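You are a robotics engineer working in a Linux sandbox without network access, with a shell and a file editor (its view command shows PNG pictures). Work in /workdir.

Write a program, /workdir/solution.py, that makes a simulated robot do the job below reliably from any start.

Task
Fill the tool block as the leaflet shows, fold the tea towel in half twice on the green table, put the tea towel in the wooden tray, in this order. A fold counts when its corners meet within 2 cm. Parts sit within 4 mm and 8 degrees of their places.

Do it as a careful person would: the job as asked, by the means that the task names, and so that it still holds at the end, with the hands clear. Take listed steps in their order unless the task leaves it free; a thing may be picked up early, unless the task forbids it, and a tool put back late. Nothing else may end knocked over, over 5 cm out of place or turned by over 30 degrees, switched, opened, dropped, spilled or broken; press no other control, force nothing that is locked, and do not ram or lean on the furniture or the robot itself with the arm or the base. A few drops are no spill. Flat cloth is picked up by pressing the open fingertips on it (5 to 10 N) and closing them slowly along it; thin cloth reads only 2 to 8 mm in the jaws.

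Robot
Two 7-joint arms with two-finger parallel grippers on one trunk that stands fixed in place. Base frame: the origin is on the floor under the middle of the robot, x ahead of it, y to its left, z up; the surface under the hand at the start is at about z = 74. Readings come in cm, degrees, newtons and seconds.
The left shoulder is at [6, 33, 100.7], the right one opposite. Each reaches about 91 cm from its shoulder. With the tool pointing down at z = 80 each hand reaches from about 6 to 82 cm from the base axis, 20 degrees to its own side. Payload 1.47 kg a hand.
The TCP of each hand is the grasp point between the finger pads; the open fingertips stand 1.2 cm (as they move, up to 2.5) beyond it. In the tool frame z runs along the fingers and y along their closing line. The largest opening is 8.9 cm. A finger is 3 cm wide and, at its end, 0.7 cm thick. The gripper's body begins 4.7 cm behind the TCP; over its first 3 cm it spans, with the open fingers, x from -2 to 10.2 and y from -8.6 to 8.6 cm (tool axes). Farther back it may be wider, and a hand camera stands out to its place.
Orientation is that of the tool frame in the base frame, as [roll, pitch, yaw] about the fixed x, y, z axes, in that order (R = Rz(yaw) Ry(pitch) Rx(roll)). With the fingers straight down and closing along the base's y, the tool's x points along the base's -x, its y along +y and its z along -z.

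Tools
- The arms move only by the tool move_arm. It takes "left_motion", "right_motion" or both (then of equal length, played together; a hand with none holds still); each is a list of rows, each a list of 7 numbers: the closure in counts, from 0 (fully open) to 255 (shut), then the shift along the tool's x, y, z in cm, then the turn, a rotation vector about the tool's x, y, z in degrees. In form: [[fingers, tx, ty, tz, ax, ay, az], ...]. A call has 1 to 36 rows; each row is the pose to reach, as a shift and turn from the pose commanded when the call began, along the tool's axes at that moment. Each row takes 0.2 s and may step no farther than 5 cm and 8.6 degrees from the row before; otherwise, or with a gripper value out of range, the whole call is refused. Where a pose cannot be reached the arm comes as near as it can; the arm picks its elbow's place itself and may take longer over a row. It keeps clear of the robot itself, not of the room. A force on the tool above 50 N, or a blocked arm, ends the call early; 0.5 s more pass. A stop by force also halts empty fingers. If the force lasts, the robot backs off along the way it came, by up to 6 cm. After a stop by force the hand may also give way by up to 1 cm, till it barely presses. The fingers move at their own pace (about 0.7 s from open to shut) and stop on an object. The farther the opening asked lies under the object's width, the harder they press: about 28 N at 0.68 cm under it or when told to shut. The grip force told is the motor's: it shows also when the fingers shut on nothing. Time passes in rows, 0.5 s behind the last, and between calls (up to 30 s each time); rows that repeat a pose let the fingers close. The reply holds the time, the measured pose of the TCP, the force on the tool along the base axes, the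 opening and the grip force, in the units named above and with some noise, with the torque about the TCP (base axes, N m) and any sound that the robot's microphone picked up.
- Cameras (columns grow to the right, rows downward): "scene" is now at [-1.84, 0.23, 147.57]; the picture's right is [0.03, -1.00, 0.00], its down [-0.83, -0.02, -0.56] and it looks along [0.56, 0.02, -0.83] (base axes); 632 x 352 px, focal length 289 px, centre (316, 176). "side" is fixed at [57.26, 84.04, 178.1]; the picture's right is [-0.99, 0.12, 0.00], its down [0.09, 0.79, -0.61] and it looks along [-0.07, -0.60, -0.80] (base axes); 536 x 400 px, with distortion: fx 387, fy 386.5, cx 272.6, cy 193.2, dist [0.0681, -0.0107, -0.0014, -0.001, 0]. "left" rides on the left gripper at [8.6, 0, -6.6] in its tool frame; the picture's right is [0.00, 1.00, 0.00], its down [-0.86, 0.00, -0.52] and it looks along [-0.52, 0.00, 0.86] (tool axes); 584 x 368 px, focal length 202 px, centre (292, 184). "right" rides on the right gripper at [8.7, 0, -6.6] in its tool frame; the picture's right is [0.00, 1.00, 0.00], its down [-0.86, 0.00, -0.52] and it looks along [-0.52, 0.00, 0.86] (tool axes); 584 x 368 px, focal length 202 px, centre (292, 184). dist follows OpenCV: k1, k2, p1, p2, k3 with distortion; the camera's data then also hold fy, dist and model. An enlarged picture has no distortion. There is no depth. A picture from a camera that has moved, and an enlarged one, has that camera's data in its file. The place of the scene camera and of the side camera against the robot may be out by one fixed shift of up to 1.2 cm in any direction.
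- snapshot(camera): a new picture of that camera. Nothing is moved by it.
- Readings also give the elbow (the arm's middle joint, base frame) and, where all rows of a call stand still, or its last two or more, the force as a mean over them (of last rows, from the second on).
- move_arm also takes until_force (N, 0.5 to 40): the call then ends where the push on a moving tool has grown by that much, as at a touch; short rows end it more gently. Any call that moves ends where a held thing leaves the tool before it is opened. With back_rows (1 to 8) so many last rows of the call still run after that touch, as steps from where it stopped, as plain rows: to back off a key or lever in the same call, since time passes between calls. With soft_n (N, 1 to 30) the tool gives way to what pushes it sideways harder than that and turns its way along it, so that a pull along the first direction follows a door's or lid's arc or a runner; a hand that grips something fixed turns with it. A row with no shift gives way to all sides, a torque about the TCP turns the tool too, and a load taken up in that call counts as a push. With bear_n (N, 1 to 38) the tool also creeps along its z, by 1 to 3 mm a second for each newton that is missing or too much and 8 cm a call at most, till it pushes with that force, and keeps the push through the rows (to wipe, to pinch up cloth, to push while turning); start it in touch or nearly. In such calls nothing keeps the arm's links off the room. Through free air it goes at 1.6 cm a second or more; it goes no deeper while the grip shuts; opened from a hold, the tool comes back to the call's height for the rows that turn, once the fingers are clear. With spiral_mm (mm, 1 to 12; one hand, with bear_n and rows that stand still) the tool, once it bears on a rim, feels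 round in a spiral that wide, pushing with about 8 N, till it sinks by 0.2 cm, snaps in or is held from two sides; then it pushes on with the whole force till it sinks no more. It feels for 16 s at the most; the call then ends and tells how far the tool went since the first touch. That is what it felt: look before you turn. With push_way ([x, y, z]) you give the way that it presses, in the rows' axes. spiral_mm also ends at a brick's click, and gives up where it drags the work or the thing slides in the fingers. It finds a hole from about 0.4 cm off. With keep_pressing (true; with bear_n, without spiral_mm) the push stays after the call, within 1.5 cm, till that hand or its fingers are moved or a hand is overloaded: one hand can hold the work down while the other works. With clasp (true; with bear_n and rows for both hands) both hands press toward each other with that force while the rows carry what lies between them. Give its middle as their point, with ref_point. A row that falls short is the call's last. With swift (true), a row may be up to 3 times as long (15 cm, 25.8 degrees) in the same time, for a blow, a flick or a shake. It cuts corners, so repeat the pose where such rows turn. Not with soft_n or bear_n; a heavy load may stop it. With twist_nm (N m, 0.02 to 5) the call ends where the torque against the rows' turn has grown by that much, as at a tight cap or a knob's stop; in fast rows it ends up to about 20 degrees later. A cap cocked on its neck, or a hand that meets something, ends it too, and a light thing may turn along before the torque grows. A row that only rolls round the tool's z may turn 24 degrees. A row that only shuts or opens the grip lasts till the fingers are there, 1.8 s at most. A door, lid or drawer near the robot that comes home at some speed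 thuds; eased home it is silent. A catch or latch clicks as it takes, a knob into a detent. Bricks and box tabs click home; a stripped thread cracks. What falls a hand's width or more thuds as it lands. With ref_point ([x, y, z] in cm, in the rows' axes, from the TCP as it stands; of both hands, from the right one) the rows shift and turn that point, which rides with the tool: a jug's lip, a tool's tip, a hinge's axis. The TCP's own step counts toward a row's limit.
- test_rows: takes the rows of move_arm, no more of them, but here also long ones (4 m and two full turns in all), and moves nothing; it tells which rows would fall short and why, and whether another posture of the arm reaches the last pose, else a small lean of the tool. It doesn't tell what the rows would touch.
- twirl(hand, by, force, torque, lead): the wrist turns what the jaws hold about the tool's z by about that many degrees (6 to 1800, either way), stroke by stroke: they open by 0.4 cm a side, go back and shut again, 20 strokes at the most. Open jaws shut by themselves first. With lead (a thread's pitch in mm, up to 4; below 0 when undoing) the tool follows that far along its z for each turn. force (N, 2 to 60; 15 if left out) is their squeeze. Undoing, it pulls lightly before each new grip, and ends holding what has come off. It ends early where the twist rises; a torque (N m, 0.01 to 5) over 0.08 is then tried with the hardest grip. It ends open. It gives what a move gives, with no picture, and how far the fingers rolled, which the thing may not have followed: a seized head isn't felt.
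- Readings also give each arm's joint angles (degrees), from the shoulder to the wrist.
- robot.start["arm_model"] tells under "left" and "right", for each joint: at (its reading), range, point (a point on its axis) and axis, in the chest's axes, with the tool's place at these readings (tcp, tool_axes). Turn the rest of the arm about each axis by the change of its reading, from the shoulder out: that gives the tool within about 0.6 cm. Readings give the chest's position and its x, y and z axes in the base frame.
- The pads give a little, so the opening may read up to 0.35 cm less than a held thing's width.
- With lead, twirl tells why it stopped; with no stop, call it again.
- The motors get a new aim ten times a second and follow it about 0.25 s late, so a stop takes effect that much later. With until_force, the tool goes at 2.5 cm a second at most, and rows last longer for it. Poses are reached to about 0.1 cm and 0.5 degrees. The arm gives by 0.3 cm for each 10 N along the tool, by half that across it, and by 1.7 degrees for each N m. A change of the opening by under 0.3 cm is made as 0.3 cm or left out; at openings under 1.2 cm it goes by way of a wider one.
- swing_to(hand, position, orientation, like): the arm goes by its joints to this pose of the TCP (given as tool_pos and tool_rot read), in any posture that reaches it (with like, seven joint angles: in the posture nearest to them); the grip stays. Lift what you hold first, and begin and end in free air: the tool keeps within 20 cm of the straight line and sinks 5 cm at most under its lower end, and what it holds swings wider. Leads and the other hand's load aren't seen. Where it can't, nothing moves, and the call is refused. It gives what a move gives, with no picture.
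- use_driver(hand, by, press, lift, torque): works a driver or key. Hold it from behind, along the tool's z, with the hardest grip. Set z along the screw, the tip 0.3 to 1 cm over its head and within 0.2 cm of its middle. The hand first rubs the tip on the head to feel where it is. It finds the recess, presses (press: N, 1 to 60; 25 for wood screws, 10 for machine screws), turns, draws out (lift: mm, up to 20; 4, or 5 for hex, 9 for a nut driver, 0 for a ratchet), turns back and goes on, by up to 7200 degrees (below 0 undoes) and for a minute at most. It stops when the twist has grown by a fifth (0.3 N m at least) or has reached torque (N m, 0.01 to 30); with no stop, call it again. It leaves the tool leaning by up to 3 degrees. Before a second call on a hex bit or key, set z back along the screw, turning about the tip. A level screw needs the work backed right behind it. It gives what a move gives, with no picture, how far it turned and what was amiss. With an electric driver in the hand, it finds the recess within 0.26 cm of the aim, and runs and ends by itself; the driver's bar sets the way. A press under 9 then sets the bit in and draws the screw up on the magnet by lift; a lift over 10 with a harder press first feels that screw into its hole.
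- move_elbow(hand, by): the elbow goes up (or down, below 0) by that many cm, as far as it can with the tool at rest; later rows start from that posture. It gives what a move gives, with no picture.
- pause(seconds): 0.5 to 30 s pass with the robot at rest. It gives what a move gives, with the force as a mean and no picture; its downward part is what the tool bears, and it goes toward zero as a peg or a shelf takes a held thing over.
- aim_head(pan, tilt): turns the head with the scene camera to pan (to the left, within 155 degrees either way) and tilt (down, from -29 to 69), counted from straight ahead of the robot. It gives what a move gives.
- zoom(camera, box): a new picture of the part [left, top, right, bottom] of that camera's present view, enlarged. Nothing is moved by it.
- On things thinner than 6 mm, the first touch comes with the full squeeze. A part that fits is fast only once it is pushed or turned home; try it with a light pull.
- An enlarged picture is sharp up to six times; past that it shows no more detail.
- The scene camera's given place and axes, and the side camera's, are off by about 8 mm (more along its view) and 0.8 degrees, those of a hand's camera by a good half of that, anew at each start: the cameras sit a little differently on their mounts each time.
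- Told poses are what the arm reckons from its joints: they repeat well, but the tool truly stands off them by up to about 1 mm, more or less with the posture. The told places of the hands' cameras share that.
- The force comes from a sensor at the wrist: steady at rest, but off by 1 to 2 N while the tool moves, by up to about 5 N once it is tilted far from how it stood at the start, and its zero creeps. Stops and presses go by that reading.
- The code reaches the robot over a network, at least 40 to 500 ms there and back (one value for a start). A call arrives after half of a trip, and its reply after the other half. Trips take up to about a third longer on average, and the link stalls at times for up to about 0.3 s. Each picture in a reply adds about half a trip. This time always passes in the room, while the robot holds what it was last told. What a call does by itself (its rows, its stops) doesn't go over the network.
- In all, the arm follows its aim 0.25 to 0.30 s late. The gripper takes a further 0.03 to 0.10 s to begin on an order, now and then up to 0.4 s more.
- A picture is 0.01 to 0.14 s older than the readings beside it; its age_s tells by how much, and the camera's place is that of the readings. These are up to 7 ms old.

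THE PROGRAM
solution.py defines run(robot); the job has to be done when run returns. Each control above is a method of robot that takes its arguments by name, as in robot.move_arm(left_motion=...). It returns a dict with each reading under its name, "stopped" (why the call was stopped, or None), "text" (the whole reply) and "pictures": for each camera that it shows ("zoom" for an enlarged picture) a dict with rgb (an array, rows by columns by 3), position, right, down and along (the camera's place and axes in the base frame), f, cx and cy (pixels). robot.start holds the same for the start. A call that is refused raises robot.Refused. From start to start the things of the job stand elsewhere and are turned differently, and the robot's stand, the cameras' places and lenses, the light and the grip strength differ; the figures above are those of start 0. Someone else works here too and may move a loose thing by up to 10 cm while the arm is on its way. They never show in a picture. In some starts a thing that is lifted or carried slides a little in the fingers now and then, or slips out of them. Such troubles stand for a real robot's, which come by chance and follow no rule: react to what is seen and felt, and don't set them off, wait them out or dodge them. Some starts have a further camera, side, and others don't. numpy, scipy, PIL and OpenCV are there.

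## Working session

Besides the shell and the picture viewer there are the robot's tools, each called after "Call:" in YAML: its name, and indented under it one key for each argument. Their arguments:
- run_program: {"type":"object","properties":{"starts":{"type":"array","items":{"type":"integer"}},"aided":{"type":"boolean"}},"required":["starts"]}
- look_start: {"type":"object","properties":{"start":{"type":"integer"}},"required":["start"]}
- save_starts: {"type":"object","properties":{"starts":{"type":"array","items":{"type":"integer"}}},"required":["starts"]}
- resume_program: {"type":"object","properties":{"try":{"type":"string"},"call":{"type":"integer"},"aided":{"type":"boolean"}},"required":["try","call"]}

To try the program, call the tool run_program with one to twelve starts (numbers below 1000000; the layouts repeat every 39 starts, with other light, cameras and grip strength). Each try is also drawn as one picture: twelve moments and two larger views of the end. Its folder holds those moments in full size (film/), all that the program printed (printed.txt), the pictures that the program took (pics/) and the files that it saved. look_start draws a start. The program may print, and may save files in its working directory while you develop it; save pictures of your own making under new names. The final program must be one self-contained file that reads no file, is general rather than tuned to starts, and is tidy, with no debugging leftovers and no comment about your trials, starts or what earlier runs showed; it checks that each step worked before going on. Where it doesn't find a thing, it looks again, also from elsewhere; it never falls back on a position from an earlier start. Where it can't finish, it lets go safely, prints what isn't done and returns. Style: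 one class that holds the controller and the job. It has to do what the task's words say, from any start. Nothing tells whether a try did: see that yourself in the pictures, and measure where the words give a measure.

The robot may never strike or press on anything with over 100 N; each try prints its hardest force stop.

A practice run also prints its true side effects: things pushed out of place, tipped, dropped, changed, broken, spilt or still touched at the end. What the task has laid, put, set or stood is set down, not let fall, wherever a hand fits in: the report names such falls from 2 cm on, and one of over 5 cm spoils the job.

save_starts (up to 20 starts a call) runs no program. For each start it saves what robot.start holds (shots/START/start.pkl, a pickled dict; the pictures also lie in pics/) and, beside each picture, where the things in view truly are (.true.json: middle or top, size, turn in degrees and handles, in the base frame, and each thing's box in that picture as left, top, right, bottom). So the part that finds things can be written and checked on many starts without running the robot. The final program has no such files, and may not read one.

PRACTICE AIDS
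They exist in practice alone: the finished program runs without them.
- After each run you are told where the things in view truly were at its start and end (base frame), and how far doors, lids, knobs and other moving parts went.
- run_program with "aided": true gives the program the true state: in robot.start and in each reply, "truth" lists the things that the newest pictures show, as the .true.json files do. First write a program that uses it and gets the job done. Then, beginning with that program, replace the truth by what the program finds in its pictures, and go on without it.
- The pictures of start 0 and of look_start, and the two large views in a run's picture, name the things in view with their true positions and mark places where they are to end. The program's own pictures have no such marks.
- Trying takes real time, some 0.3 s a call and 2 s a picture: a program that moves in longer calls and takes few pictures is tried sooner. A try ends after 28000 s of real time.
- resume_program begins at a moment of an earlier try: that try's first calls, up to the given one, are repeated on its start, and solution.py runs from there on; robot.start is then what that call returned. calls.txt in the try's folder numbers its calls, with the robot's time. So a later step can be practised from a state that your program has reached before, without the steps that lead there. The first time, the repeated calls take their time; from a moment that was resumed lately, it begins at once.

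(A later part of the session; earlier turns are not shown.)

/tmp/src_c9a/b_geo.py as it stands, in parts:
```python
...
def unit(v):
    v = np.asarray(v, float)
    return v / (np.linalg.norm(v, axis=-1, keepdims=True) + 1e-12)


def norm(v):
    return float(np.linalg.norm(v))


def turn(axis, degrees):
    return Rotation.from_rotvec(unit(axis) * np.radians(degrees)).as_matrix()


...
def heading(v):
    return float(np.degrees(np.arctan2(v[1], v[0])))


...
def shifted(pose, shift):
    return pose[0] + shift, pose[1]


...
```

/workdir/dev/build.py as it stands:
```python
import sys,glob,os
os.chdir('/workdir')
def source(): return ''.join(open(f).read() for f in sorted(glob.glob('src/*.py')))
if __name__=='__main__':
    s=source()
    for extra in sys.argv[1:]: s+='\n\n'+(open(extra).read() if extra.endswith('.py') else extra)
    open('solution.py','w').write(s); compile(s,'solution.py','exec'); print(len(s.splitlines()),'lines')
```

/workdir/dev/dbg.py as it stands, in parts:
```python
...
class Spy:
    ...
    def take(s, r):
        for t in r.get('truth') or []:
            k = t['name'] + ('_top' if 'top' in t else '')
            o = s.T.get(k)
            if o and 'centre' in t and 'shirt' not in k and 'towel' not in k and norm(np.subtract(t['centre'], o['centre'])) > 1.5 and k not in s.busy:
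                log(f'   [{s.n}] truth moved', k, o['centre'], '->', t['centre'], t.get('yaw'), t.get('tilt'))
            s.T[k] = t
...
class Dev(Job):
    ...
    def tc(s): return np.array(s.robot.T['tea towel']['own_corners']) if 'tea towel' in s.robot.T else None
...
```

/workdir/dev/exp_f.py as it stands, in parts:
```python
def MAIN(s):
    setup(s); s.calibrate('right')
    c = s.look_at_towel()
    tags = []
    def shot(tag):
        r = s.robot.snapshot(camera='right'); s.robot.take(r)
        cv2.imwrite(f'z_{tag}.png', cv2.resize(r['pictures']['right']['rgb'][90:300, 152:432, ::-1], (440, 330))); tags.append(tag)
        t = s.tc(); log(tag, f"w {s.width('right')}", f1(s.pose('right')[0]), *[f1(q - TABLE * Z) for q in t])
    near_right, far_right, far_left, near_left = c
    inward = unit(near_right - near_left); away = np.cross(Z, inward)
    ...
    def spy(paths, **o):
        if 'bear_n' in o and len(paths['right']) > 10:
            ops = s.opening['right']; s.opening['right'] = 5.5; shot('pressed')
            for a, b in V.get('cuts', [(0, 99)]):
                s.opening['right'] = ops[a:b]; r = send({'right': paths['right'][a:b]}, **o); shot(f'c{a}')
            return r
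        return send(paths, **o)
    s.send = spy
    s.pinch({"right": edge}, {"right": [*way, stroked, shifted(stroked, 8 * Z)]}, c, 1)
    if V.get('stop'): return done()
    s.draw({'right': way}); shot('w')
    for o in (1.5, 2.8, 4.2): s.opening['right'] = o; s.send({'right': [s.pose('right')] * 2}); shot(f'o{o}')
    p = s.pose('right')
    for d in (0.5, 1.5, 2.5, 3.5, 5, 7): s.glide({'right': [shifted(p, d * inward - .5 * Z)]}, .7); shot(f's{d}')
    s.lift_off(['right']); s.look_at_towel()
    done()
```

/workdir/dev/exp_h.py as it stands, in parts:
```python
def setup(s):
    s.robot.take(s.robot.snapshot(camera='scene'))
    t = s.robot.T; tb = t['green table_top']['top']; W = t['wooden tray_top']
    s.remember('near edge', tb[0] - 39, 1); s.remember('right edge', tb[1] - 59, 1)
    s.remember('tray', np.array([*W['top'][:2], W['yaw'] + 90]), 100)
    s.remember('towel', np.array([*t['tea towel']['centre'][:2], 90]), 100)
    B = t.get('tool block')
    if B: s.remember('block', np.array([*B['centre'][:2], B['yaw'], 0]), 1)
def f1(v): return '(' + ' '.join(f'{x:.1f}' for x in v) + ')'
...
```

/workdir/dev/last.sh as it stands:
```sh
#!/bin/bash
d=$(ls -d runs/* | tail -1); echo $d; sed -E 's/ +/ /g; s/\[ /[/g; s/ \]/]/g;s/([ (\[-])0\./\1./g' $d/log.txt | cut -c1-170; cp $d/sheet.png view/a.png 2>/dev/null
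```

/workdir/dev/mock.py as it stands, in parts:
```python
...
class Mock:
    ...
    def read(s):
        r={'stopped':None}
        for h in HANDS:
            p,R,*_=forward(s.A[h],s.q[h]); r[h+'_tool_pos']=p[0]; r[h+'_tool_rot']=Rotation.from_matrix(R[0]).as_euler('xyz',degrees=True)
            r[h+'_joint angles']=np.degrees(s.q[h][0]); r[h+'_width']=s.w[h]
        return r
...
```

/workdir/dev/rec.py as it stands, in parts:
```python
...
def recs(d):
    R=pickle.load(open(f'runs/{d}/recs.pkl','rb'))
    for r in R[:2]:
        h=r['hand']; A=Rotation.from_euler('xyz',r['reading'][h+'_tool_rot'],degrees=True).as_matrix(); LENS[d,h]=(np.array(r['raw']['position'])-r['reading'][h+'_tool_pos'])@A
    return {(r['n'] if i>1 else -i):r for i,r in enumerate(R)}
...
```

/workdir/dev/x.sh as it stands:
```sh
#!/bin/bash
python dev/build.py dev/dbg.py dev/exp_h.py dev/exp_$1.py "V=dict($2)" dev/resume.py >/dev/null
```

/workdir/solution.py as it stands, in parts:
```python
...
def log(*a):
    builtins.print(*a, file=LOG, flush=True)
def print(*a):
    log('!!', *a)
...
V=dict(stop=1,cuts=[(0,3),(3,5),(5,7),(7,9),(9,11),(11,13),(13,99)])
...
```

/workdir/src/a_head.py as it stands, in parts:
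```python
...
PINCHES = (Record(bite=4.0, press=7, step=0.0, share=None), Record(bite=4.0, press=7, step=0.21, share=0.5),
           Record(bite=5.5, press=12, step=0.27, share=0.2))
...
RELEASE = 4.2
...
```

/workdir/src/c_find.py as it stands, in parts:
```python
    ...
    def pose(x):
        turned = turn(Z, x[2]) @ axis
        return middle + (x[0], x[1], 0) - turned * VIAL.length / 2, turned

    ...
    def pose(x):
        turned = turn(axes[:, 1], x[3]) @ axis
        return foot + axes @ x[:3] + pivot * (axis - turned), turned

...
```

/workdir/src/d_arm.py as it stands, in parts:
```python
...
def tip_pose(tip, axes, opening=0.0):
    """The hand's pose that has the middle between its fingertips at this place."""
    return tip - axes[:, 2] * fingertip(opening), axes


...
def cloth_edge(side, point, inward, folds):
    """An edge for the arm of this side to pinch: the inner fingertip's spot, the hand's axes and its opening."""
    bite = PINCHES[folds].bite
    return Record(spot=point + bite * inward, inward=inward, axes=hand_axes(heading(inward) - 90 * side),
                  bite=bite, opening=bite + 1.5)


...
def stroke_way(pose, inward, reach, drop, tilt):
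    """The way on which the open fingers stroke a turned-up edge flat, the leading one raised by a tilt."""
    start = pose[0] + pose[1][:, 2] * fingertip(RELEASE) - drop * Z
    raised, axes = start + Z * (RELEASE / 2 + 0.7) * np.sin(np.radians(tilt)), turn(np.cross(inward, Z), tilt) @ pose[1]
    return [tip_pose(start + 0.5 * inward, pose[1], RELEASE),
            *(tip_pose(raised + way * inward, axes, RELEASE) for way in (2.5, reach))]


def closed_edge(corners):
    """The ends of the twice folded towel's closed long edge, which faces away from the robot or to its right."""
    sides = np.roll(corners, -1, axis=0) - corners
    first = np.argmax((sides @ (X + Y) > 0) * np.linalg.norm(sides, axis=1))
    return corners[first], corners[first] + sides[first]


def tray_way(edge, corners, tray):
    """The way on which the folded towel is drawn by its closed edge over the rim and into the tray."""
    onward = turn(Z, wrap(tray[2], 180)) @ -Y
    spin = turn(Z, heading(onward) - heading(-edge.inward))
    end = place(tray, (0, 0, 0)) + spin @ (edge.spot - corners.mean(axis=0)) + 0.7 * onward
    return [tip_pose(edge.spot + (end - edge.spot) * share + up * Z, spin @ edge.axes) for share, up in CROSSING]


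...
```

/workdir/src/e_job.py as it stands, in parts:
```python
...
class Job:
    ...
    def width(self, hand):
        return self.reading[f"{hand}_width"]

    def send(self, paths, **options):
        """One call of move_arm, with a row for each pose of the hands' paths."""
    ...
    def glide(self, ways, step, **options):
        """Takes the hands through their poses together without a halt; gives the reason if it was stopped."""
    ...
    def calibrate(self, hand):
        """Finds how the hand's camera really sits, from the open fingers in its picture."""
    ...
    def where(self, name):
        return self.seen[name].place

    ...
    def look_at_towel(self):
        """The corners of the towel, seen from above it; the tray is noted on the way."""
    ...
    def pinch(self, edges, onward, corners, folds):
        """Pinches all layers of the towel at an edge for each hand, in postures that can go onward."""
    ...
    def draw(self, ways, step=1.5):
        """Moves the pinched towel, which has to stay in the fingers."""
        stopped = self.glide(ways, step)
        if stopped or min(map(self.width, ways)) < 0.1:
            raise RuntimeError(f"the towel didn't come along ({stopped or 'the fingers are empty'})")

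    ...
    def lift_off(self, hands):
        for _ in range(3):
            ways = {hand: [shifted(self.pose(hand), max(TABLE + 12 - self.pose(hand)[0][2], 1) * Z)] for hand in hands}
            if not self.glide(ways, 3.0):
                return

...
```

View /workdir/view/a.png

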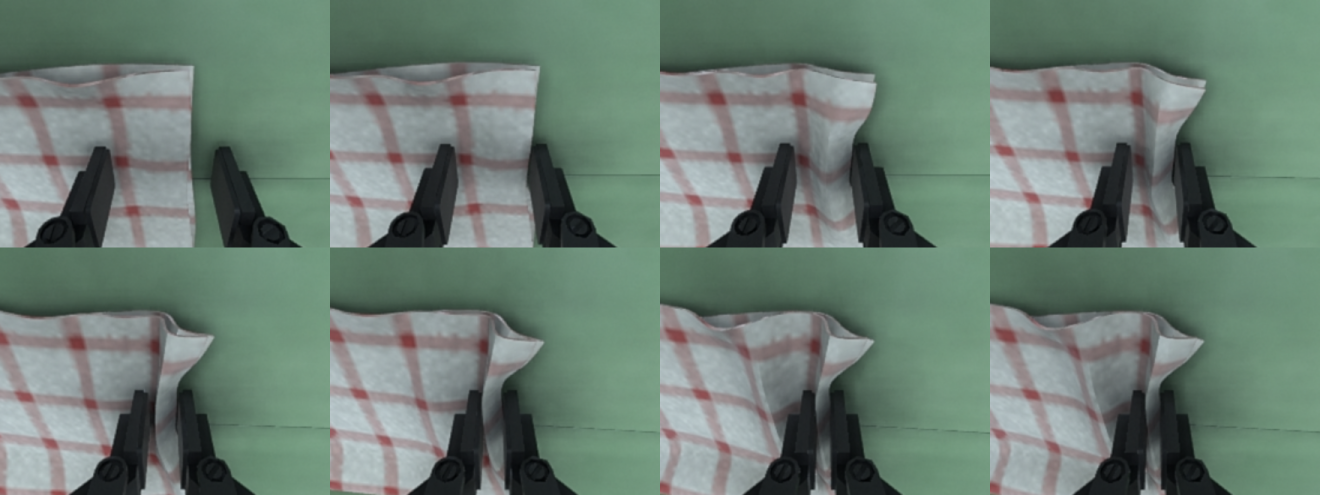

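```bash
cd /workdir; python - <<'E'
s=open('dev/exp_f.py').read()
s=s.replace("    setup(s);","    PINCHES[1].bite = V.get('bite', 4.0); setup(s);")
s=s.replace("s.opening['right'] = 5.5;","s.opening['right'] = edge.opening;")
s=s.replace("for o in (1.5, 2.8, 4.2): s.opening['right'] = o; s.send({'right': [s.pose('right')] * 2}); shot(f'o{o}')","s.opening['right'] = np.linspace(1.5, RELEASE, 5); s.send({'right': [s.pose('right')] * 5}); shot('open')")
s=s.replace("    p = s.pose('right')\n    for d in (0.5, 1.5, 2.5, 3.5, 5, 7): s.glide({'right': [shifted(p, d * inward - .5 * Z)]}, .7); shot(f's{d}')\n","    s.glide({'right': stroke_way(s.pose('right'), inward, 7, .5, 0)}, .7)\n")
open('dev/exp_f.py','w').write(s)
E
sh dev/x.sh f "bite=3.3"
```

```text
(no output)
```

Call:
resume_program:
  try: "049_start15658"
  call: 22
  aided: true

```text
start 15658: the program ran to its end; ended at 92 s after 24 calls; force stops 0; side effects: none; picture: runs/054_start15658/film.png
truly, at the start (base frame, cm): tool block middle [56.0, 37.7, 76.0], turned 77.0 degrees; little spade middle [35.4, 29.0, 74.7], turned 179.0 degrees; little rake middle [26.1, 29.4, 74.7], turned 173.0 degrees; little tamper middle [39.7, 33.1, 74.7], turned 177.0 degrees; little brush middle [31.4, 27.9, 74.7], turned 177.0 degrees; little dibber middle [44.8, 30.7, 74.7], turned 171.0 degrees; gravel vial middle [59.6, 6.3, 77.0], turned -90.0 degrees; sand vial middle [55.7, -17.0, 77.0], turned 14.0 degrees; charcoal vial middle [57.1, -10.1, 77.0], turned 66.0 degrees; chalk vial middle [69.0, -0.8, 77.0], turned -44.0 degrees; bark vial middle [59.9, -0.4, 77.0], turned -65.0 degrees; tea towel middle [37.8, -9.8, 74.1], its own corners [[23.0, -30.3, 74.1], [51.2, -30.4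, 74.1], [51.9, 9.8, 74.1], [23.8, 10.0, 74.1]], 100% lying open; green table top [61.5, -5.0, 74.0], turned 90.0 degrees; wooden tray top [45.0, -46.7, 74.5], turned 107.0 degrees; wooden tray middle [45.0, -46.7, 75.4], turned -73.0 degrees
truly, at the end (base frame, cm): tool block middle [56.0, 37.7, 76.0], turned 77.0 degrees; little spade middle [35.4, 29.0, 74.7], turned 179.0 degrees; little rake middle [26.1, 29.4, 74.7], turned 173.0 degrees; little tamper middle [39.7, 33.1, 74.7], turned 177.0 degrees; little brush middle [31.4, 27.9, 74.7], turned 177.0 degrees; little dibber middle [44.8, 30.7, 74.7], turned 171.0 degrees; gravel vial middle [59.6, 6.3, 77.0], turned -90.0 degrees; sand vial middle [55.7, -17.0, 77.0], turned 14.0 degrees; charcoal vial middle [57.1, -10.1, 77.0], turned 66.0 degrees; chalk vial middle [69.0, -0.8, 77.0], turned -44.0 degrees; bark vial middle [59.9, -0.4, 77.0], turned -65.0 degrees; tea towel middle [36.0, -21.2, 74.4], its own corners [[28.8, -30.2, 74.1], [29.0, -29.6, 74.3], [29.0, -31.2, 74.1], [28.8, -30.5, 75.1]], 27% lying open; green table top [61.5, -5.0, 74.0], turned 90.0 degrees; wooden tray top [45.0, -46.7, 74.5], turned 107.0 degrees; folded yellow t-shirt middle [46.5, 71.8, 77.1], turned -89.0 degrees; folded yellow t-shirt middle [46.8, 72.2, 75.0], turned -91.0 degrees
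```

```bash
cd /workdir; bash dev/last.sh; cp view/a.png view/b.png
```

```text
runs/054_start15658
[6 p3 t59] towel folds 1 sides [14. 40.3 14. 39.8] err [-.3 .5 -.2 .] miss [.2 .6 .7] [.1 -.2 .2]
pressed w 4.84 (36.4 8.6 76.4) (28.9 -30.7 .1) (29.1 -30.1 .8) (30.6 9.4 .3) (30.5 9.6 .1)
c0 w .76 (36.4 7.0 76.6) (28.8 -30.2 .1) (29.1 -29.6 .8) (31.0 8.6 1.0) (31.2 8.8 .5)
[13 p6 t71] pinch [.3] [.76]
w w .76 (34.9 -27.4 78.2) (28.8 -30.2 .1) (29.0 -29.6 .3) (29.5 -25.7 2.7) (29.7 -25.4 2.3)
open w 4.16 (34.9 -27.4 78.2) (28.8 -30.2 .1) (29.0 -29.6 .3) (29.3 -30.2 2.3) (29.1 -29.7 2.3)
[22 p9 t92] towel folds 2 sides [14.1 21.1 14.3 20.1] miss [.2 .6 .2] [.2 -1. .] [. -.3 1.] MAX 1.61 tray err [. . .] off [1.2 -27.]
[22 p9 t92] END real 108 cpu 2
```

Call:
resume_program:
  try: "049_start15650"
  call: 26
  aided: true

```text
start 15650: the program ran to its end; ended at 110 s after 24 calls; force stops 0; side effects: none; picture: runs/055_start15650/film.png
truly, at the start (base frame, cm): tool block middle [61.7, 39.0, 76.0], turned 101.0 degrees; little spade middle [40.5, 30.6, 74.7], turned -180.0 degrees; little rake middle [30.1, 37.2, 74.7], turned -176.0 degrees; little tamper middle [44.3, 29.8, 74.7], turned -177.0 degrees; little brush middle [35.9, 29.7, 74.7], turned -179.0 degrees; little dibber middle [51.8, 31.9, 74.7], turned -177.0 degrees; gravel vial middle [64.1, 1.5, 77.0], turned -94.0 degrees; sand vial middle [65.2, -19.1, 77.0], turned -141.0 degrees; charcoal vial middle [79.8, -10.1, 77.0], turned -64.0 degrees; chalk vial middle [69.9, -1.9, 77.0], turned -22.0 degrees; bark vial middle [67.7, 16.5, 77.0], turned -131.0 degrees; tea towel middle [44.1, -1.5, 74.1], its own corners [[29.5, -22.1, 74.1], [57.6, -22.0, 74.1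], [58.1, 18.2, 74.1], [29.9, 18.2, 74.1]], 100% lying open; green table top [66.5, 0.0, 74.0], turned 90.0 degrees; wooden tray top [45.1, -39.1, 74.5], turned 111.0 degrees; wooden tray middle [45.1, -39.1, 75.4], turned -69.0 degrees; tool block leaflet middle [81.5, 31.7, 87.3], turned -90.0 degrees
truly, at the end (base frame, cm): tool block middle [61.7, 39.0, 76.0], turned 101.0 degrees; little spade middle [40.5, 30.6, 74.7], turned -180.0 degrees; little rake middle [30.1, 37.2, 74.7], turned -176.0 degrees; little tamper middle [44.3, 29.8, 74.7], turned -177.0 degrees; little brush middle [35.9, 29.7, 74.7], turned -179.0 degrees; little dibber middle [51.8, 31.9, 74.7], turned -177.0 degrees; gravel vial middle [64.1, 1.5, 77.0], turned -94.0 degrees; sand vial middle [65.2, -19.1, 77.0], turned -141.0 degrees; charcoal vial middle [79.8, -10.1, 77.0], turned -64.0 degrees; chalk vial middle [69.9, -1.9, 77.0], turned -22.0 degrees; bark vial middle [67.7, 16.5, 77.0], turned -131.0 degrees; tea towel middle [37.7, -12.9, 74.4], its own corners [[30.8, -22.0, 74.1], [30.9, -21.3, 74.3], [30.8, -23.1, 74.1], [30.6, -22.4, 75.1]], 28% lying open; green table top [66.5, 0.0, 74.0], turned 90.0 degrees; wooden tray top [45.1, -39.1, 74.5], turned 111.0 degrees; folded yellow t-shirt middle [51.5, 76.8, 77.1], turned -89.0 degrees; folded yellow t-shirt middle [51.8, 77.2, 75.0], turned -91.0 degrees
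```

```bash
cd /workdir; bash dev/last.sh; python -c "
import cv2,numpy as np
cv2.imwrite('view/a.png',np.vstack([cv2.imread('view/b.png'),cv2.imread('view/a.png')]))"
```

```text
runs/055_start15650
[6 p3 t77] towel folds 1 sides [14. 40.5 14.3 39.8] err [-.4 .5 -.1 -.1] miss [.2 .7 .6] [.1 -.2 .4]
pressed w 4.85 (37.8 16.9 76.4) (30.8 -22.4 .1) (31.0 -21.7 .7) (32.0 17.7 .5) (31.9 17.9 .1)
c0 w .77 (37.8 15.4 76.6) (30.8 -22.0 .1) (31.0 -21.3 .7) (32.3 16.8 1.0) (32.6 17.1 .5)
[13 p6 t88] pinch [.23] [.77]
w w .72 (36.7 -19.2 78.2) (30.8 -22.0 .1) (31.0 -21.3 .3) (31.2 -17.7 2.8) (31.5 -17.3 2.4)
open w 4.15 (36.7 -19.2 78.3) (30.8 -22.0 .1) (30.9 -21.3 .3) (31.1 -21.9 2.2) (30.9 -21.6 2.3)
[22 p9 t109] towel folds 2 sides [14.3 21. 14.3 20.] miss [.1 .7 .2] [. -1.1 .] [-.2 -.4 1.] MAX 1.81 tray err [. . .] off [-2.5 -27.1]
[22 p9 t109] END real 113 cpu 2
```

View /workdir/view/a.png

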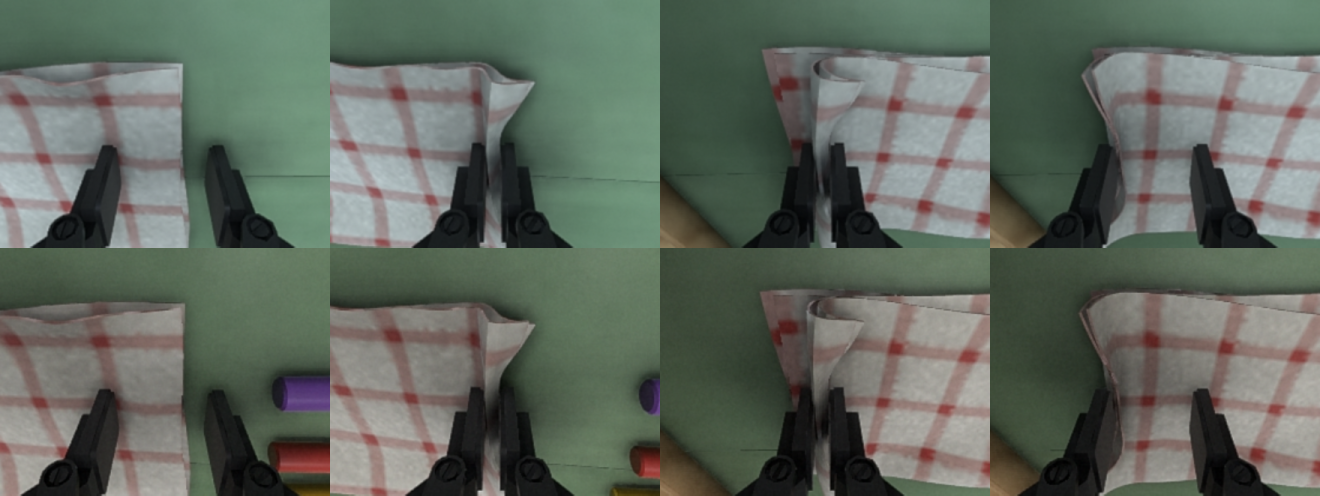

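```bash
cd /workdir; cat > dev/shift.py <<'E'
import re,sys,glob,numpy as np
np.set_printoptions(precision=1,suppress=True,linewidth=200,floatmode='fixed')
for r in sys.argv[1:]:
  for d in sorted(glob.glob(f'runs/{r}_*')):
    L=open(d+'/log.txt').read().split('\n')
    F=[l for l in L if 'folds 2' in l and 'MAX' in l]
    P=[l for l in L if ' pinch' in l]
    if len(F)<2: continue
    def tri(l): return np.array([[float(x) for x in g.split()] for g in re.findall(r'\[([^\]]*)\]',l.split('miss')[1])[:3]])
    a,b=tri(F[0]),tri(F[-1])
    print(d[5:], 'x',a[:,0],'->',b[:,0],' y',a[:,1],'->',b[:,1],'z',b[2,2],re.search(r'MAX (\S+)',F[0])[1],re.search(r'MAX (\S+)',F[-1])[1], P[-1].split('pinch')[1], 'n',len(P))
E
python dev/shift.py 040 045 047 049; grep -n "^PINCH" runs/047*15640/solution.py runs/040*12090/solution.py
```

```text
040_start12090 x [ 0.1 -0.8 -0.5] -> [-1.5  2.1 -2.9]  y [ 0.4 -0.9 -0.1] -> [-0.0 21.1  4.2] z -1.1 1.58 21.57  [] [5.49] n 4
040_start12094 x [ 0.3 -1.0  0.1] -> [ 0.8 -0.2 -2.7]  y [ 0.2 -0.6 -1.2] -> [ -0.5 -19.7 -17.6] z 1.7 1.73 19.71  [0.27] [0.31] n 3
040_start12100 x [ 0.1 -0.4  0.1] -> [2.9 3.1 3.5]  y [ 0.3 -0.9  0.2] -> [-18.5 -19.7 -19.6] z 0.6 1.57 19.92  [-0.01, 0.83] [0.31] n 3
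040_start12101 x [-0.1 -0.3 -0.2] -> [-8.7 -8.3 -8.7]  y [ 0.5 -0.6  0.4] -> [-12.3 -13.5 -13.1] z 1.0 1.35 15.87  [-0.11, 1.0, 1.0, 0.66] [0.73] n 3
040_start12120 x [ 0.1 -0.4  0.1] -> [6.1 2.7 3.0]  y [ 0.3 -0.4  0.6] -> [-16.2 -17.9 -17.5] z -0.1 1.50 18.14  [0.11] [0.87] n 3
040_start12121 x [0.1 0.1 0.3] -> [2.0 2.2 2.0]  y [ 0.4 -0.6  0.7] -> [-12.1 -13.7 -13.0] z 0.8 1.78 13.90  [0.08, 1.0, 0.99, 0.29] [0.94] n 4
045_start15600 x [ 0.0 -0.4  0.3] -> [0.4 0.2 1.3]  y [ 0.4 -1.0 -0.9] -> [ 0.5 -0.9 -0.7] z 1.0 1.73 1.79  [-0.45, -0.28, 0.09, -0.51] [0.72] n 3
045_start15601 x [ 0.1 -0.5  0.0] -> [1.9 2.1 3.6]  y [ 0.3 -0.8  0.1] -> [ -0.9 -15.0 -14.5] z 0.4 1.37 15.15  [0.03, 0.02, 0.22] [1.04] n 3
045_start15604 x [ 0.0 -0.4  0.0] -> [-0.1 -0.6 -2.8]  y [ 0.4 -0.7  0.3] -> [ 0.3 -0.4  0.1] z 0.1 1.47 2.82  [-0.23, 0.09, 0.12] [1.12] n 3
045_start15610 x [0.1 0.0 0.5] -> [0.1 0.0 0.6]  y [ 0.3 -0.3 -0.5] -> [ 0.4 -0.3 -0.2] z 1.0 1.48 1.17  [0.35] [0.92] n 3
045_start15611 x [ 0.2 -0.2  0.1] -> [1.1 0.9 0.4]  y [ 0.4 -0.8 -0.1] -> [ 0.0 -1.2 -0.1] z 0.6 1.34 1.54  [0.18] [0.53] n 3
045_start15619 x [ 0.2 -1.1  0.1] -> [ 0.2 -0.6  0.8]  y [ 0.3 -0.3 -1.1] -> [ 0.1 -0.5 -1.2] z 0.9 1.75 1.68  [0.38] [1.32] n 3
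045_start15621 x [ 0.3 -0.6  0.6] -> [0.4 0.2 1.5]  y [ 0.3 -0.2 -0.9] -> [ 0.2 -0.5 -1.0] z 1.0 1.71 2.04  [-0.33, -0.16, -0.15, -0.45] [0.87] n 3
045_start15631 x [ 0.4 -0.3  0.2] -> [ 0.4 -0.2 -0.1]  y [ 0.2 -0.4  0.4] -> [ 0.2 -0.3  0.7] z 1.0 1.37 1.22  [-0.03, -0.05, 0.27] [0.89] n 3
047_start15640 x [ 0.1 -0.8 -0.5] -> [0.3 0.3 1.6]  y [0.4 0.0 0.9] -> [-1.2 -0.7 -2.1] z 0.9 1.58 2.79  [-0.23, -0.0, 0.97, 0.76] [0.35] n 8
047_start15649 x [ 0.5 -1.0 -0.7] -> [ 0.3 -0.1  1.5]  y [0.2 0.0 0.7] -> [-0.3  0.2 -0.5] z 0.7 1.64 1.79  [0.22] [1.24] n 8
047_start15660 x [ 0.2 -1.2  0.1] -> [0.2 0.1 1.6]  y [ 0.3 -0.1 -0.7] -> [-0.8 -0.3  0.2] z 1.2 1.75 2.01  [-0.09, 0.4] [0.77] n 8
047_start15669 x [-0.1 -0.9 -0.6] -> [ 0.3 -1.2 -0.6]  y [ 0.6 -0.2  0.9] -> [-0.1 -1.8 -3.3] z 1.1 1.69 3.53  [-0.22, -0.18, 0.08, -0.46] [0.76] n 8
047_start15675 x [ 0.3 -0.8 -0.3] -> [ 0.1 -0.3  1.1]  y [ 0.2 -0.2  0.6] -> [-0.3 -0.2 -1.5] z 1.0 1.37 2.11  [-0.06, -0.65, -0.72, -0.67] [7.72] n 8
049_start15601 x [ 0.2 -0.5 -0.4] -> [0.8 0.7 1.9]  y [ 0.5 -0.5  0.5] -> [ 0.3 -0.6 -0.4] z 0.9 1.45 2.10  [0.03] [1.32] n 3
049_start15604 x [ 0.0 -0.2 -0.2] -> [0.1 0.0 0.6]  y [ 0.5 -0.7  0.2] -> [ 0.6 -0.6  0.2] z 0.9 1.27 1.24  [0.2] [0.64] n 3
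049_start15621 x [ 0.3 -0.1  0.2] -> [ 0.3  0.0 -0.5]  y [ 0.4 -0.1  0.7] -> [ 0.4 -0.2  1.5] z 0.9 1.40 1.85  [0.1] [0.95] n 3
049_start15649 x [ 0.1 -0.5 -0.5] -> [0.7 1.1 1.1]  y [ 0.5 -0.4  0.5] -> [ 0.4 -0.5  0.9] z 1.0 1.48 1.69  [0.11] [1.4] n 3
049_start15650 x [0.2 0.6 0.0] -> [ 0.7 -1.5  0.0]  y [ 0.6 -1.9 -1.1] -> [ 0.1 -1.4 -1.0] z 0.8 2.54 2.67  [0.6, 0.65, 0.7] [3.29] n 4
049_start15658 x [ 0.2 -0.2 -0.4] -> [2.3 2.7 1.6]  y [ 0.6 -4.2 -0.9] -> [ 0.0 -4.8 -0.4] z 0.6 4.82 5.52  [0.37] [1.48] n 3
049_start15669 x [ 0.1 -0.2 -0.1] -> [ 0.2  0.1 -0.1]  y [ 0.5 -0.5  0.4] -> [ 0.6 -0.3  1.0] z 1.0 1.46 1.49  [-0.33, -0.15] [1.12] n 3
049_start15675 x [ 0.1 -0.3 -0.1] -> [0.3 0.0 0.9]  y [ 0.4 -0.8  0.2] -> [ 0.5 -0.7  0.2] z 0.9 1.30 1.44  [-0.4, -0.09] [1.25] n 3
runs/047_start15640/solution.py:53:PINCH = Record(bite=4.0, opening=5.5, inset=6.0, slack=1.0, release=4.2, press=(7, 7, 20), step=(0.0, 0.21, 0.33))
runs/040_start12090/solution.py:53:PINCH = Record(bite=4.0, opening=5.5, inset=6.0, slack=1.0, release=4.2, press=(7, 7, 12), step=(0.0, 0.21, 0.25))
```

```bash
cd /workdir; for s in 15601 15649 15621 15650; do echo $s; grep -E "folds 2|pinch|moved" runs/049_start$s/log.txt | cut -c1-60; done; cat > dev/exp_g.py <<'E'
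def MAIN(s):
    P = PINCHES[2]; P.bite = V.get('bite', P.bite); P.press = V.get('press', P.press); P.step = V.get('step', P.step); P.share = V.get('share', P.share)
    setup(s); s.calibrate('right')
    corners = s.look_at_towel()
    tags = []
    first, last = closed_edge(corners); along, tray = unit(last - first), s.where('tray')
    F = turn(Z, heading(along) - 90)
    def shot(tag):
        r = s.robot.snapshot(camera='right'); s.robot.take(r)
        cv2.imwrite(f'z_{tag}.png', cv2.resize(r['pictures']['right']['rgb'][50:300, 125:459, ::-1], (440, 330))); tags.append(tag)
        t = s.tc(); log(tag, f"w {s.width('right')}", f1((t[0] - first) @ F), *[f1((q - t[0]) @ F) for q in t[1:]], f'MAX {max(norm(a - b) for a in t for b in t):.2f}')
    middle = (first + last) / 2 - V.get('off', 0.6) * along
    edge = cloth_edge(1, middle, np.cross(Z, along), 2)
    send = s.send
    def spy(paths, **o):
        if 'bear_n' in o and len(paths['right']) > 10:
            ops = np.maximum(s.opening['right'], V.get('least', 0)); s.opening['right'] = edge.opening; shot('pressed')
            for a, b in V.get('cuts', [(0, 99)]):
                s.opening['right'] = ops[a:b]; r = send({'right': paths['right'][a:b]}, **o); shot(f'c{a}')
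            return r
        return send(paths, **o)
    s.send = spy
    s.pinch({"right": edge}, {"right": tray_way(edge, corners, tray)}, corners, 2)
    s.draw({"right": [tip_pose(edge.spot + back * edge.inward + up * Z, edge.axes) for back, up in ((0, 2), (1.2, 5))]}); shot('lift')
    way = tray_way(edge, corners, s.where('tray'))
    s.draw({'right': way[:2]}); shot('w2'); s.draw({'right': way[2:]}); shot('end')
    s.opening['right'] = np.linspace(1.5, RELEASE, 5); s.send({'right': [s.pose('right')] * 5}); shot('open')
    s.lift_off(['right']); shot('off')
    ims = [cv2.imread(f'z_{k}.png') for k in tags]; ims += [ims[0] * 0] * (-len(ims) % 4)
    cv2.imwrite('sheet.png', cv2.resize(np.vstack([np.hstack(ims[i:i + 4]) for i in range(0, len(ims), 4)]), None, fx=.8, fy=.8, interpolation=cv2.INTER_AREA))
E
sh dev/x.sh g ""
```

```text
15601
[14 p4 t33]  pinch [] [0.24, 0.28]
[28 p6 t68]  pinch [0.15] [0.72]
[35 p7 t86] towel folds 2 sides [14.6 21.  14.4 20.7] miss [
[45 p9 t105] towel folds 2 sides [21.  14.5 21.2 14.2] miss 
[52 p10 t126]  pinch [0.03] [1.32]
[60 p12 t140] towel folds 2 sides [20.1 14.  20.3 14.3] miss
15649
[16 p4 t31]  pinch [] [0.24, 0.24]
[32 p6 t71]  pinch [-0.08, 0.65] [0.68]
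[39 p7 t91] towel folds 2 sides [14.5 21.1 14.6 20.8] miss [
[49 p9 t111] towel folds 2 sides [21.1 14.7 21.1 14.3] miss 
[56 p10 t133]  pinch [0.11] [1.4]
[64 p12 t148] towel folds 2 sides [20.1 14.2 20.4 15.1] miss
15621
[16 p4 t35]  pinch [] [0.25, 0.25]
[30 p6 t76]  pinch [0.2] [0.73]
[37 p7 t96] towel folds 2 sides [14.6 20.3 14.6 20.3] miss [
[47 p9 t120] towel folds 2 sides [20.6 14.6 20.8 14.1] miss 
[52 p10 t133]  pinch [0.1] [0.95]
[60 p12 t150] towel folds 2 sides [19.5 14.1 20.1 14. ] miss
15650
[18 p4 t48]  pinch [] [0.24, 0.29]
[32 p6 t82]  pinch [0.33] [0.6]
[39 p7 t102] towel folds 2 sides [14.8 22.3 14.8 21.5] miss 
[49 p9 t121] towel folds 2 sides [22.1 14.7 21.7 14.8] miss 
   [54] truth moved wooden tray [45.1, -39.1, 75.4] -> [44.6
[56 p10 t143]  pinch [0.34] [0.24]
[64 p12 t154] towel folds 2 sides [21.  14.7 21.9 13.2] miss
[76 p14 t180] towel folds 2 sides [21.8 14.6 21.6 14.6] miss
   [81] truth moved wooden tray [44.6, -37.2, 75.4] -> [43.8
   [87] truth moved wooden tray [43.8, -34.9, 75.4] -> [41.8
[87 p15 t208]  pinch [0.6, 0.65, 0.7] [3.29]
```

Call:
resume_program:
  try: "049_start15601"
  call: 44
  aided: true

```text
start 15601: the program ran to its end; ended at 145 s after 27 calls; force stops 0; side effects: none; picture: runs/056_start15601/film.png
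truly, at the start (base frame, cm): tool block middle [61.5, 37.5, 76.0], turned -90.0 degrees; little spade middle [40.7, 29.3, 74.7], turned 171.0 degrees; little rake middle [31.8, 28.1, 74.7], turned 173.0 degrees; little tamper middle [45.3, 33.1, 74.7], turned -180.0 degrees; little brush middle [36.1, 31.4, 74.7], turned -180.0 degrees; little dibber middle [50.0, 26.7, 74.7], turned 167.0 degrees; gravel vial middle [78.3, -8.0, 77.0], turned -59.0 degrees; sand vial middle [63.2, -1.7, 77.0], turned -170.0 degrees; charcoal vial middle [73.3, -16.1, 77.0], turned 92.0 degrees; chalk vial middle [69.7, 6.3, 77.0], turned 8.0 degrees; bark vial middle [69.9, -1.0, 77.0], turned 100.0 degrees; tea towel middle [43.7, -1.8, 74.1], its own corners [[27.3, -21.0, 74.1], [55.3, -23.5, 74.1], [59.4, 16.6, 74.1], [31.4, 19.1, 74.1]], 100% lying open; green table top [66.5, 0.0, 74.0], turned 90.0 degrees; wooden tray top [46.1, -38.9, 74.5], turned 99.0 degrees; wooden tray middle [46.1, -38.9, 75.4], turned -81.0 degrees; tool block leaflet middle [78.3, 31.2, 87.3], turned -90.0 degrees
truly, at the end (base frame, cm): tool block middle [61.5, 37.5, 76.0], turned -90.0 degrees; little spade middle [40.7, 29.3, 74.7], turned 171.0 degrees; little rake middle [31.8, 28.1, 74.7], turned 173.0 degrees; little tamper middle [45.3, 33.1, 74.7], turned -180.0 degrees; little brush middle [36.1, 31.4, 74.7], turned -180.0 degrees; little dibber middle [50.0, 26.7, 74.7], turned 167.0 degrees; gravel vial middle [78.3, -8.0, 77.0], turned -59.0 degrees; sand vial middle [63.2, -1.7, 77.0], turned -170.0 degrees; charcoal vial middle [73.3, -16.1, 77.0], turned 92.0 degrees; chalk vial middle [69.7, 6.3, 77.0], turned 8.0 degrees; bark vial middle [69.9, -1.0, 77.0], turned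 100.0 degrees; tea towel middle [45.4, -38.0, 75.1], its own corners [[35.1, -32.1, 74.6], [35.6, -32.8, 74.8], [34.7, -32.7, 74.9], [35.9, -32.7, 75.7]], 27% lying open; green table top [66.5, 0.0, 74.0], turned 90.0 degrees; wooden tray top [46.1, -38.9, 74.5], turned 99.0 degrees; wooden tray middle [46.1, -38.9, 75.4], turned -81.0 degrees; folded yellow t-shirt middle [51.5, 76.8, 77.1], turned -89.0 degrees
```

```bash
cd /workdir; bash dev/last.sh
```

```text
runs/056_start15601
[6 p3 t111] towel folds 2 sides [21. 14.4 21.2 14.2] miss [.5 -.1 .2] [-.6 .4 .3] [.4 .6 1.3] MAX 1.49 tray err [. . -1.] off [-.7 -21.9]
[8 p3 t120] swing right [2. 2. . . -1. -2. 1.]
pressed w 7.2 (-13.6 .9 .1) (.2 .5 .2) (-.4 -.6 .3) (-.5 .5 1.3) MAX 1.49
c0 w 1.32 (-13.5 .9 .1) (.2 .6 .2) (-.4 -.6 .3) (-.7 .7 1.2) MAX 1.58
[15 p6 t132] pinch [-.06] [1.32]
lift w 1.24 (-15.0 1.1 .1) (.2 .5 .2) (-.4 -.6 .3) (-.6 .7 .8) MAX 1.36
w2 w 1.24 (-.1 .5 .1) (.4 .5 .2) (.0 -.4 .2) (-.1 .9 .8) MAX 1.46
end w 1.24 (6.3 .1 .6) (.8 .4 .2) (.6 -.5 .3) (.8 .7 .9) MAX 1.39
open w 4.2 (6.3 .1 .6) (.8 .4 .2) (.6 -.5 .3) (.7 .7 1.0) MAX 1.41
off w 4.2 (6.3 .1 .6) (.8 .4 .2) (.5 -.5 .3) (.7 .7 1.1) MAX 1.49
[25 p11 t145] END real 119 cpu 3
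```

View /workdir/view/a.png

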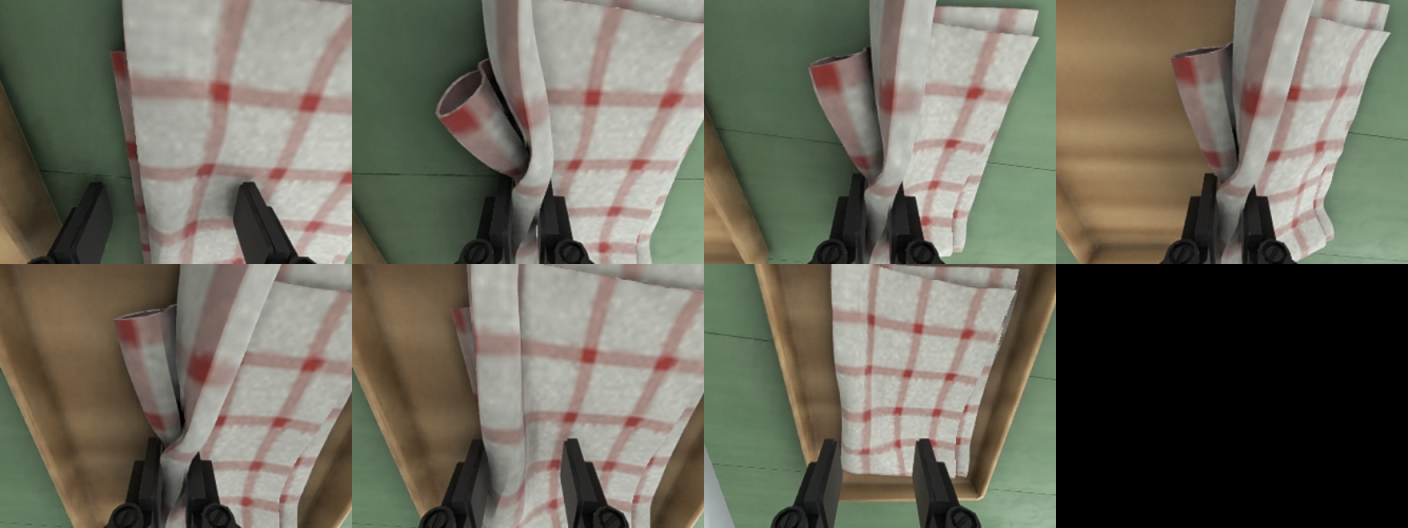

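```bash
cd /workdir; sed -n 40,58p runs/049_start15650/calls.txt | tr '\n' ';'; python - <<'E'
import cv2,numpy as np,glob,pickle
R=pickle.load(open('runs/049_start15650/recs.pkl','rb'))
ims=[]
for r in R:
    if 39<=r['n']<=64:
        print(r['n'],r['reading']['right_tool_pos'],r['reading']['right_tool_rot'],r['truth']['wooden tray_top']['top'],r['truth']['tea towel']['centre'])
        ims.append(cv2.imdecode(r['raw']['rgb'],1)[...,::-1])
ims+=[ims[0]*0]*(-len(ims)%3)
cv2.imwrite('view/a.png',np.vstack([np.hstack(ims[i:i+3]) for i in range(0,len(ims),3)]))
E
```

```text
40 104.9 s move_arm;41 105.2 s snapshot;42 107.1 s move_arm;43 109.2 s move_arm;44 113.2 s move_arm;45 114.3 s move_arm;46 115.7 s move_arm;47 117.3 s move_arm;48 121.0 s move_arm;49 121.3 s snapshot;50 123.9 s move_arm;51 130.5 s swing_to;52 133.1 s move_arm;53 133.4 s snapshot;54 135.8 s move_arm;55 138.0 s move_arm;56 142.7 s move_arm;57 144.7 s move_arm;58 144.9 s snapshot;39 [33.36, -12.57, 101.04] [-179.9, 0.3, -180.0] [45.1, -39.1, 74.5] [37.8, -13.3, 74.4]
41 [37.44, -14.29, 83.52] [179.9, -0.1, 179.6] [45.1, -39.1, 74.5] [37.8, -13.3, 74.4]
49 [35.59, -19.24, 100.97] [-179.8, 0.0, 180.0] [45.1, -39.1, 74.5] [40.7, -18.9, 74.4]
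53 [41.09, -25.05, 83.99] [178.0, 0.1, -158.4] [45.1, -39.1, 74.5] [40.7, -18.9, 74.4]
58 [39.17, -20.49, 81.01] [179.8, -0.5, -158.7] [44.6, -37.2, 74.5] [40.2, -17.3, 75.1]
64 [35.87, -19.64, 100.98] [-180.0, 0.1, -180.0] [44.6, -37.2, 74.5] [40.4, -17.5, 74.5]
```

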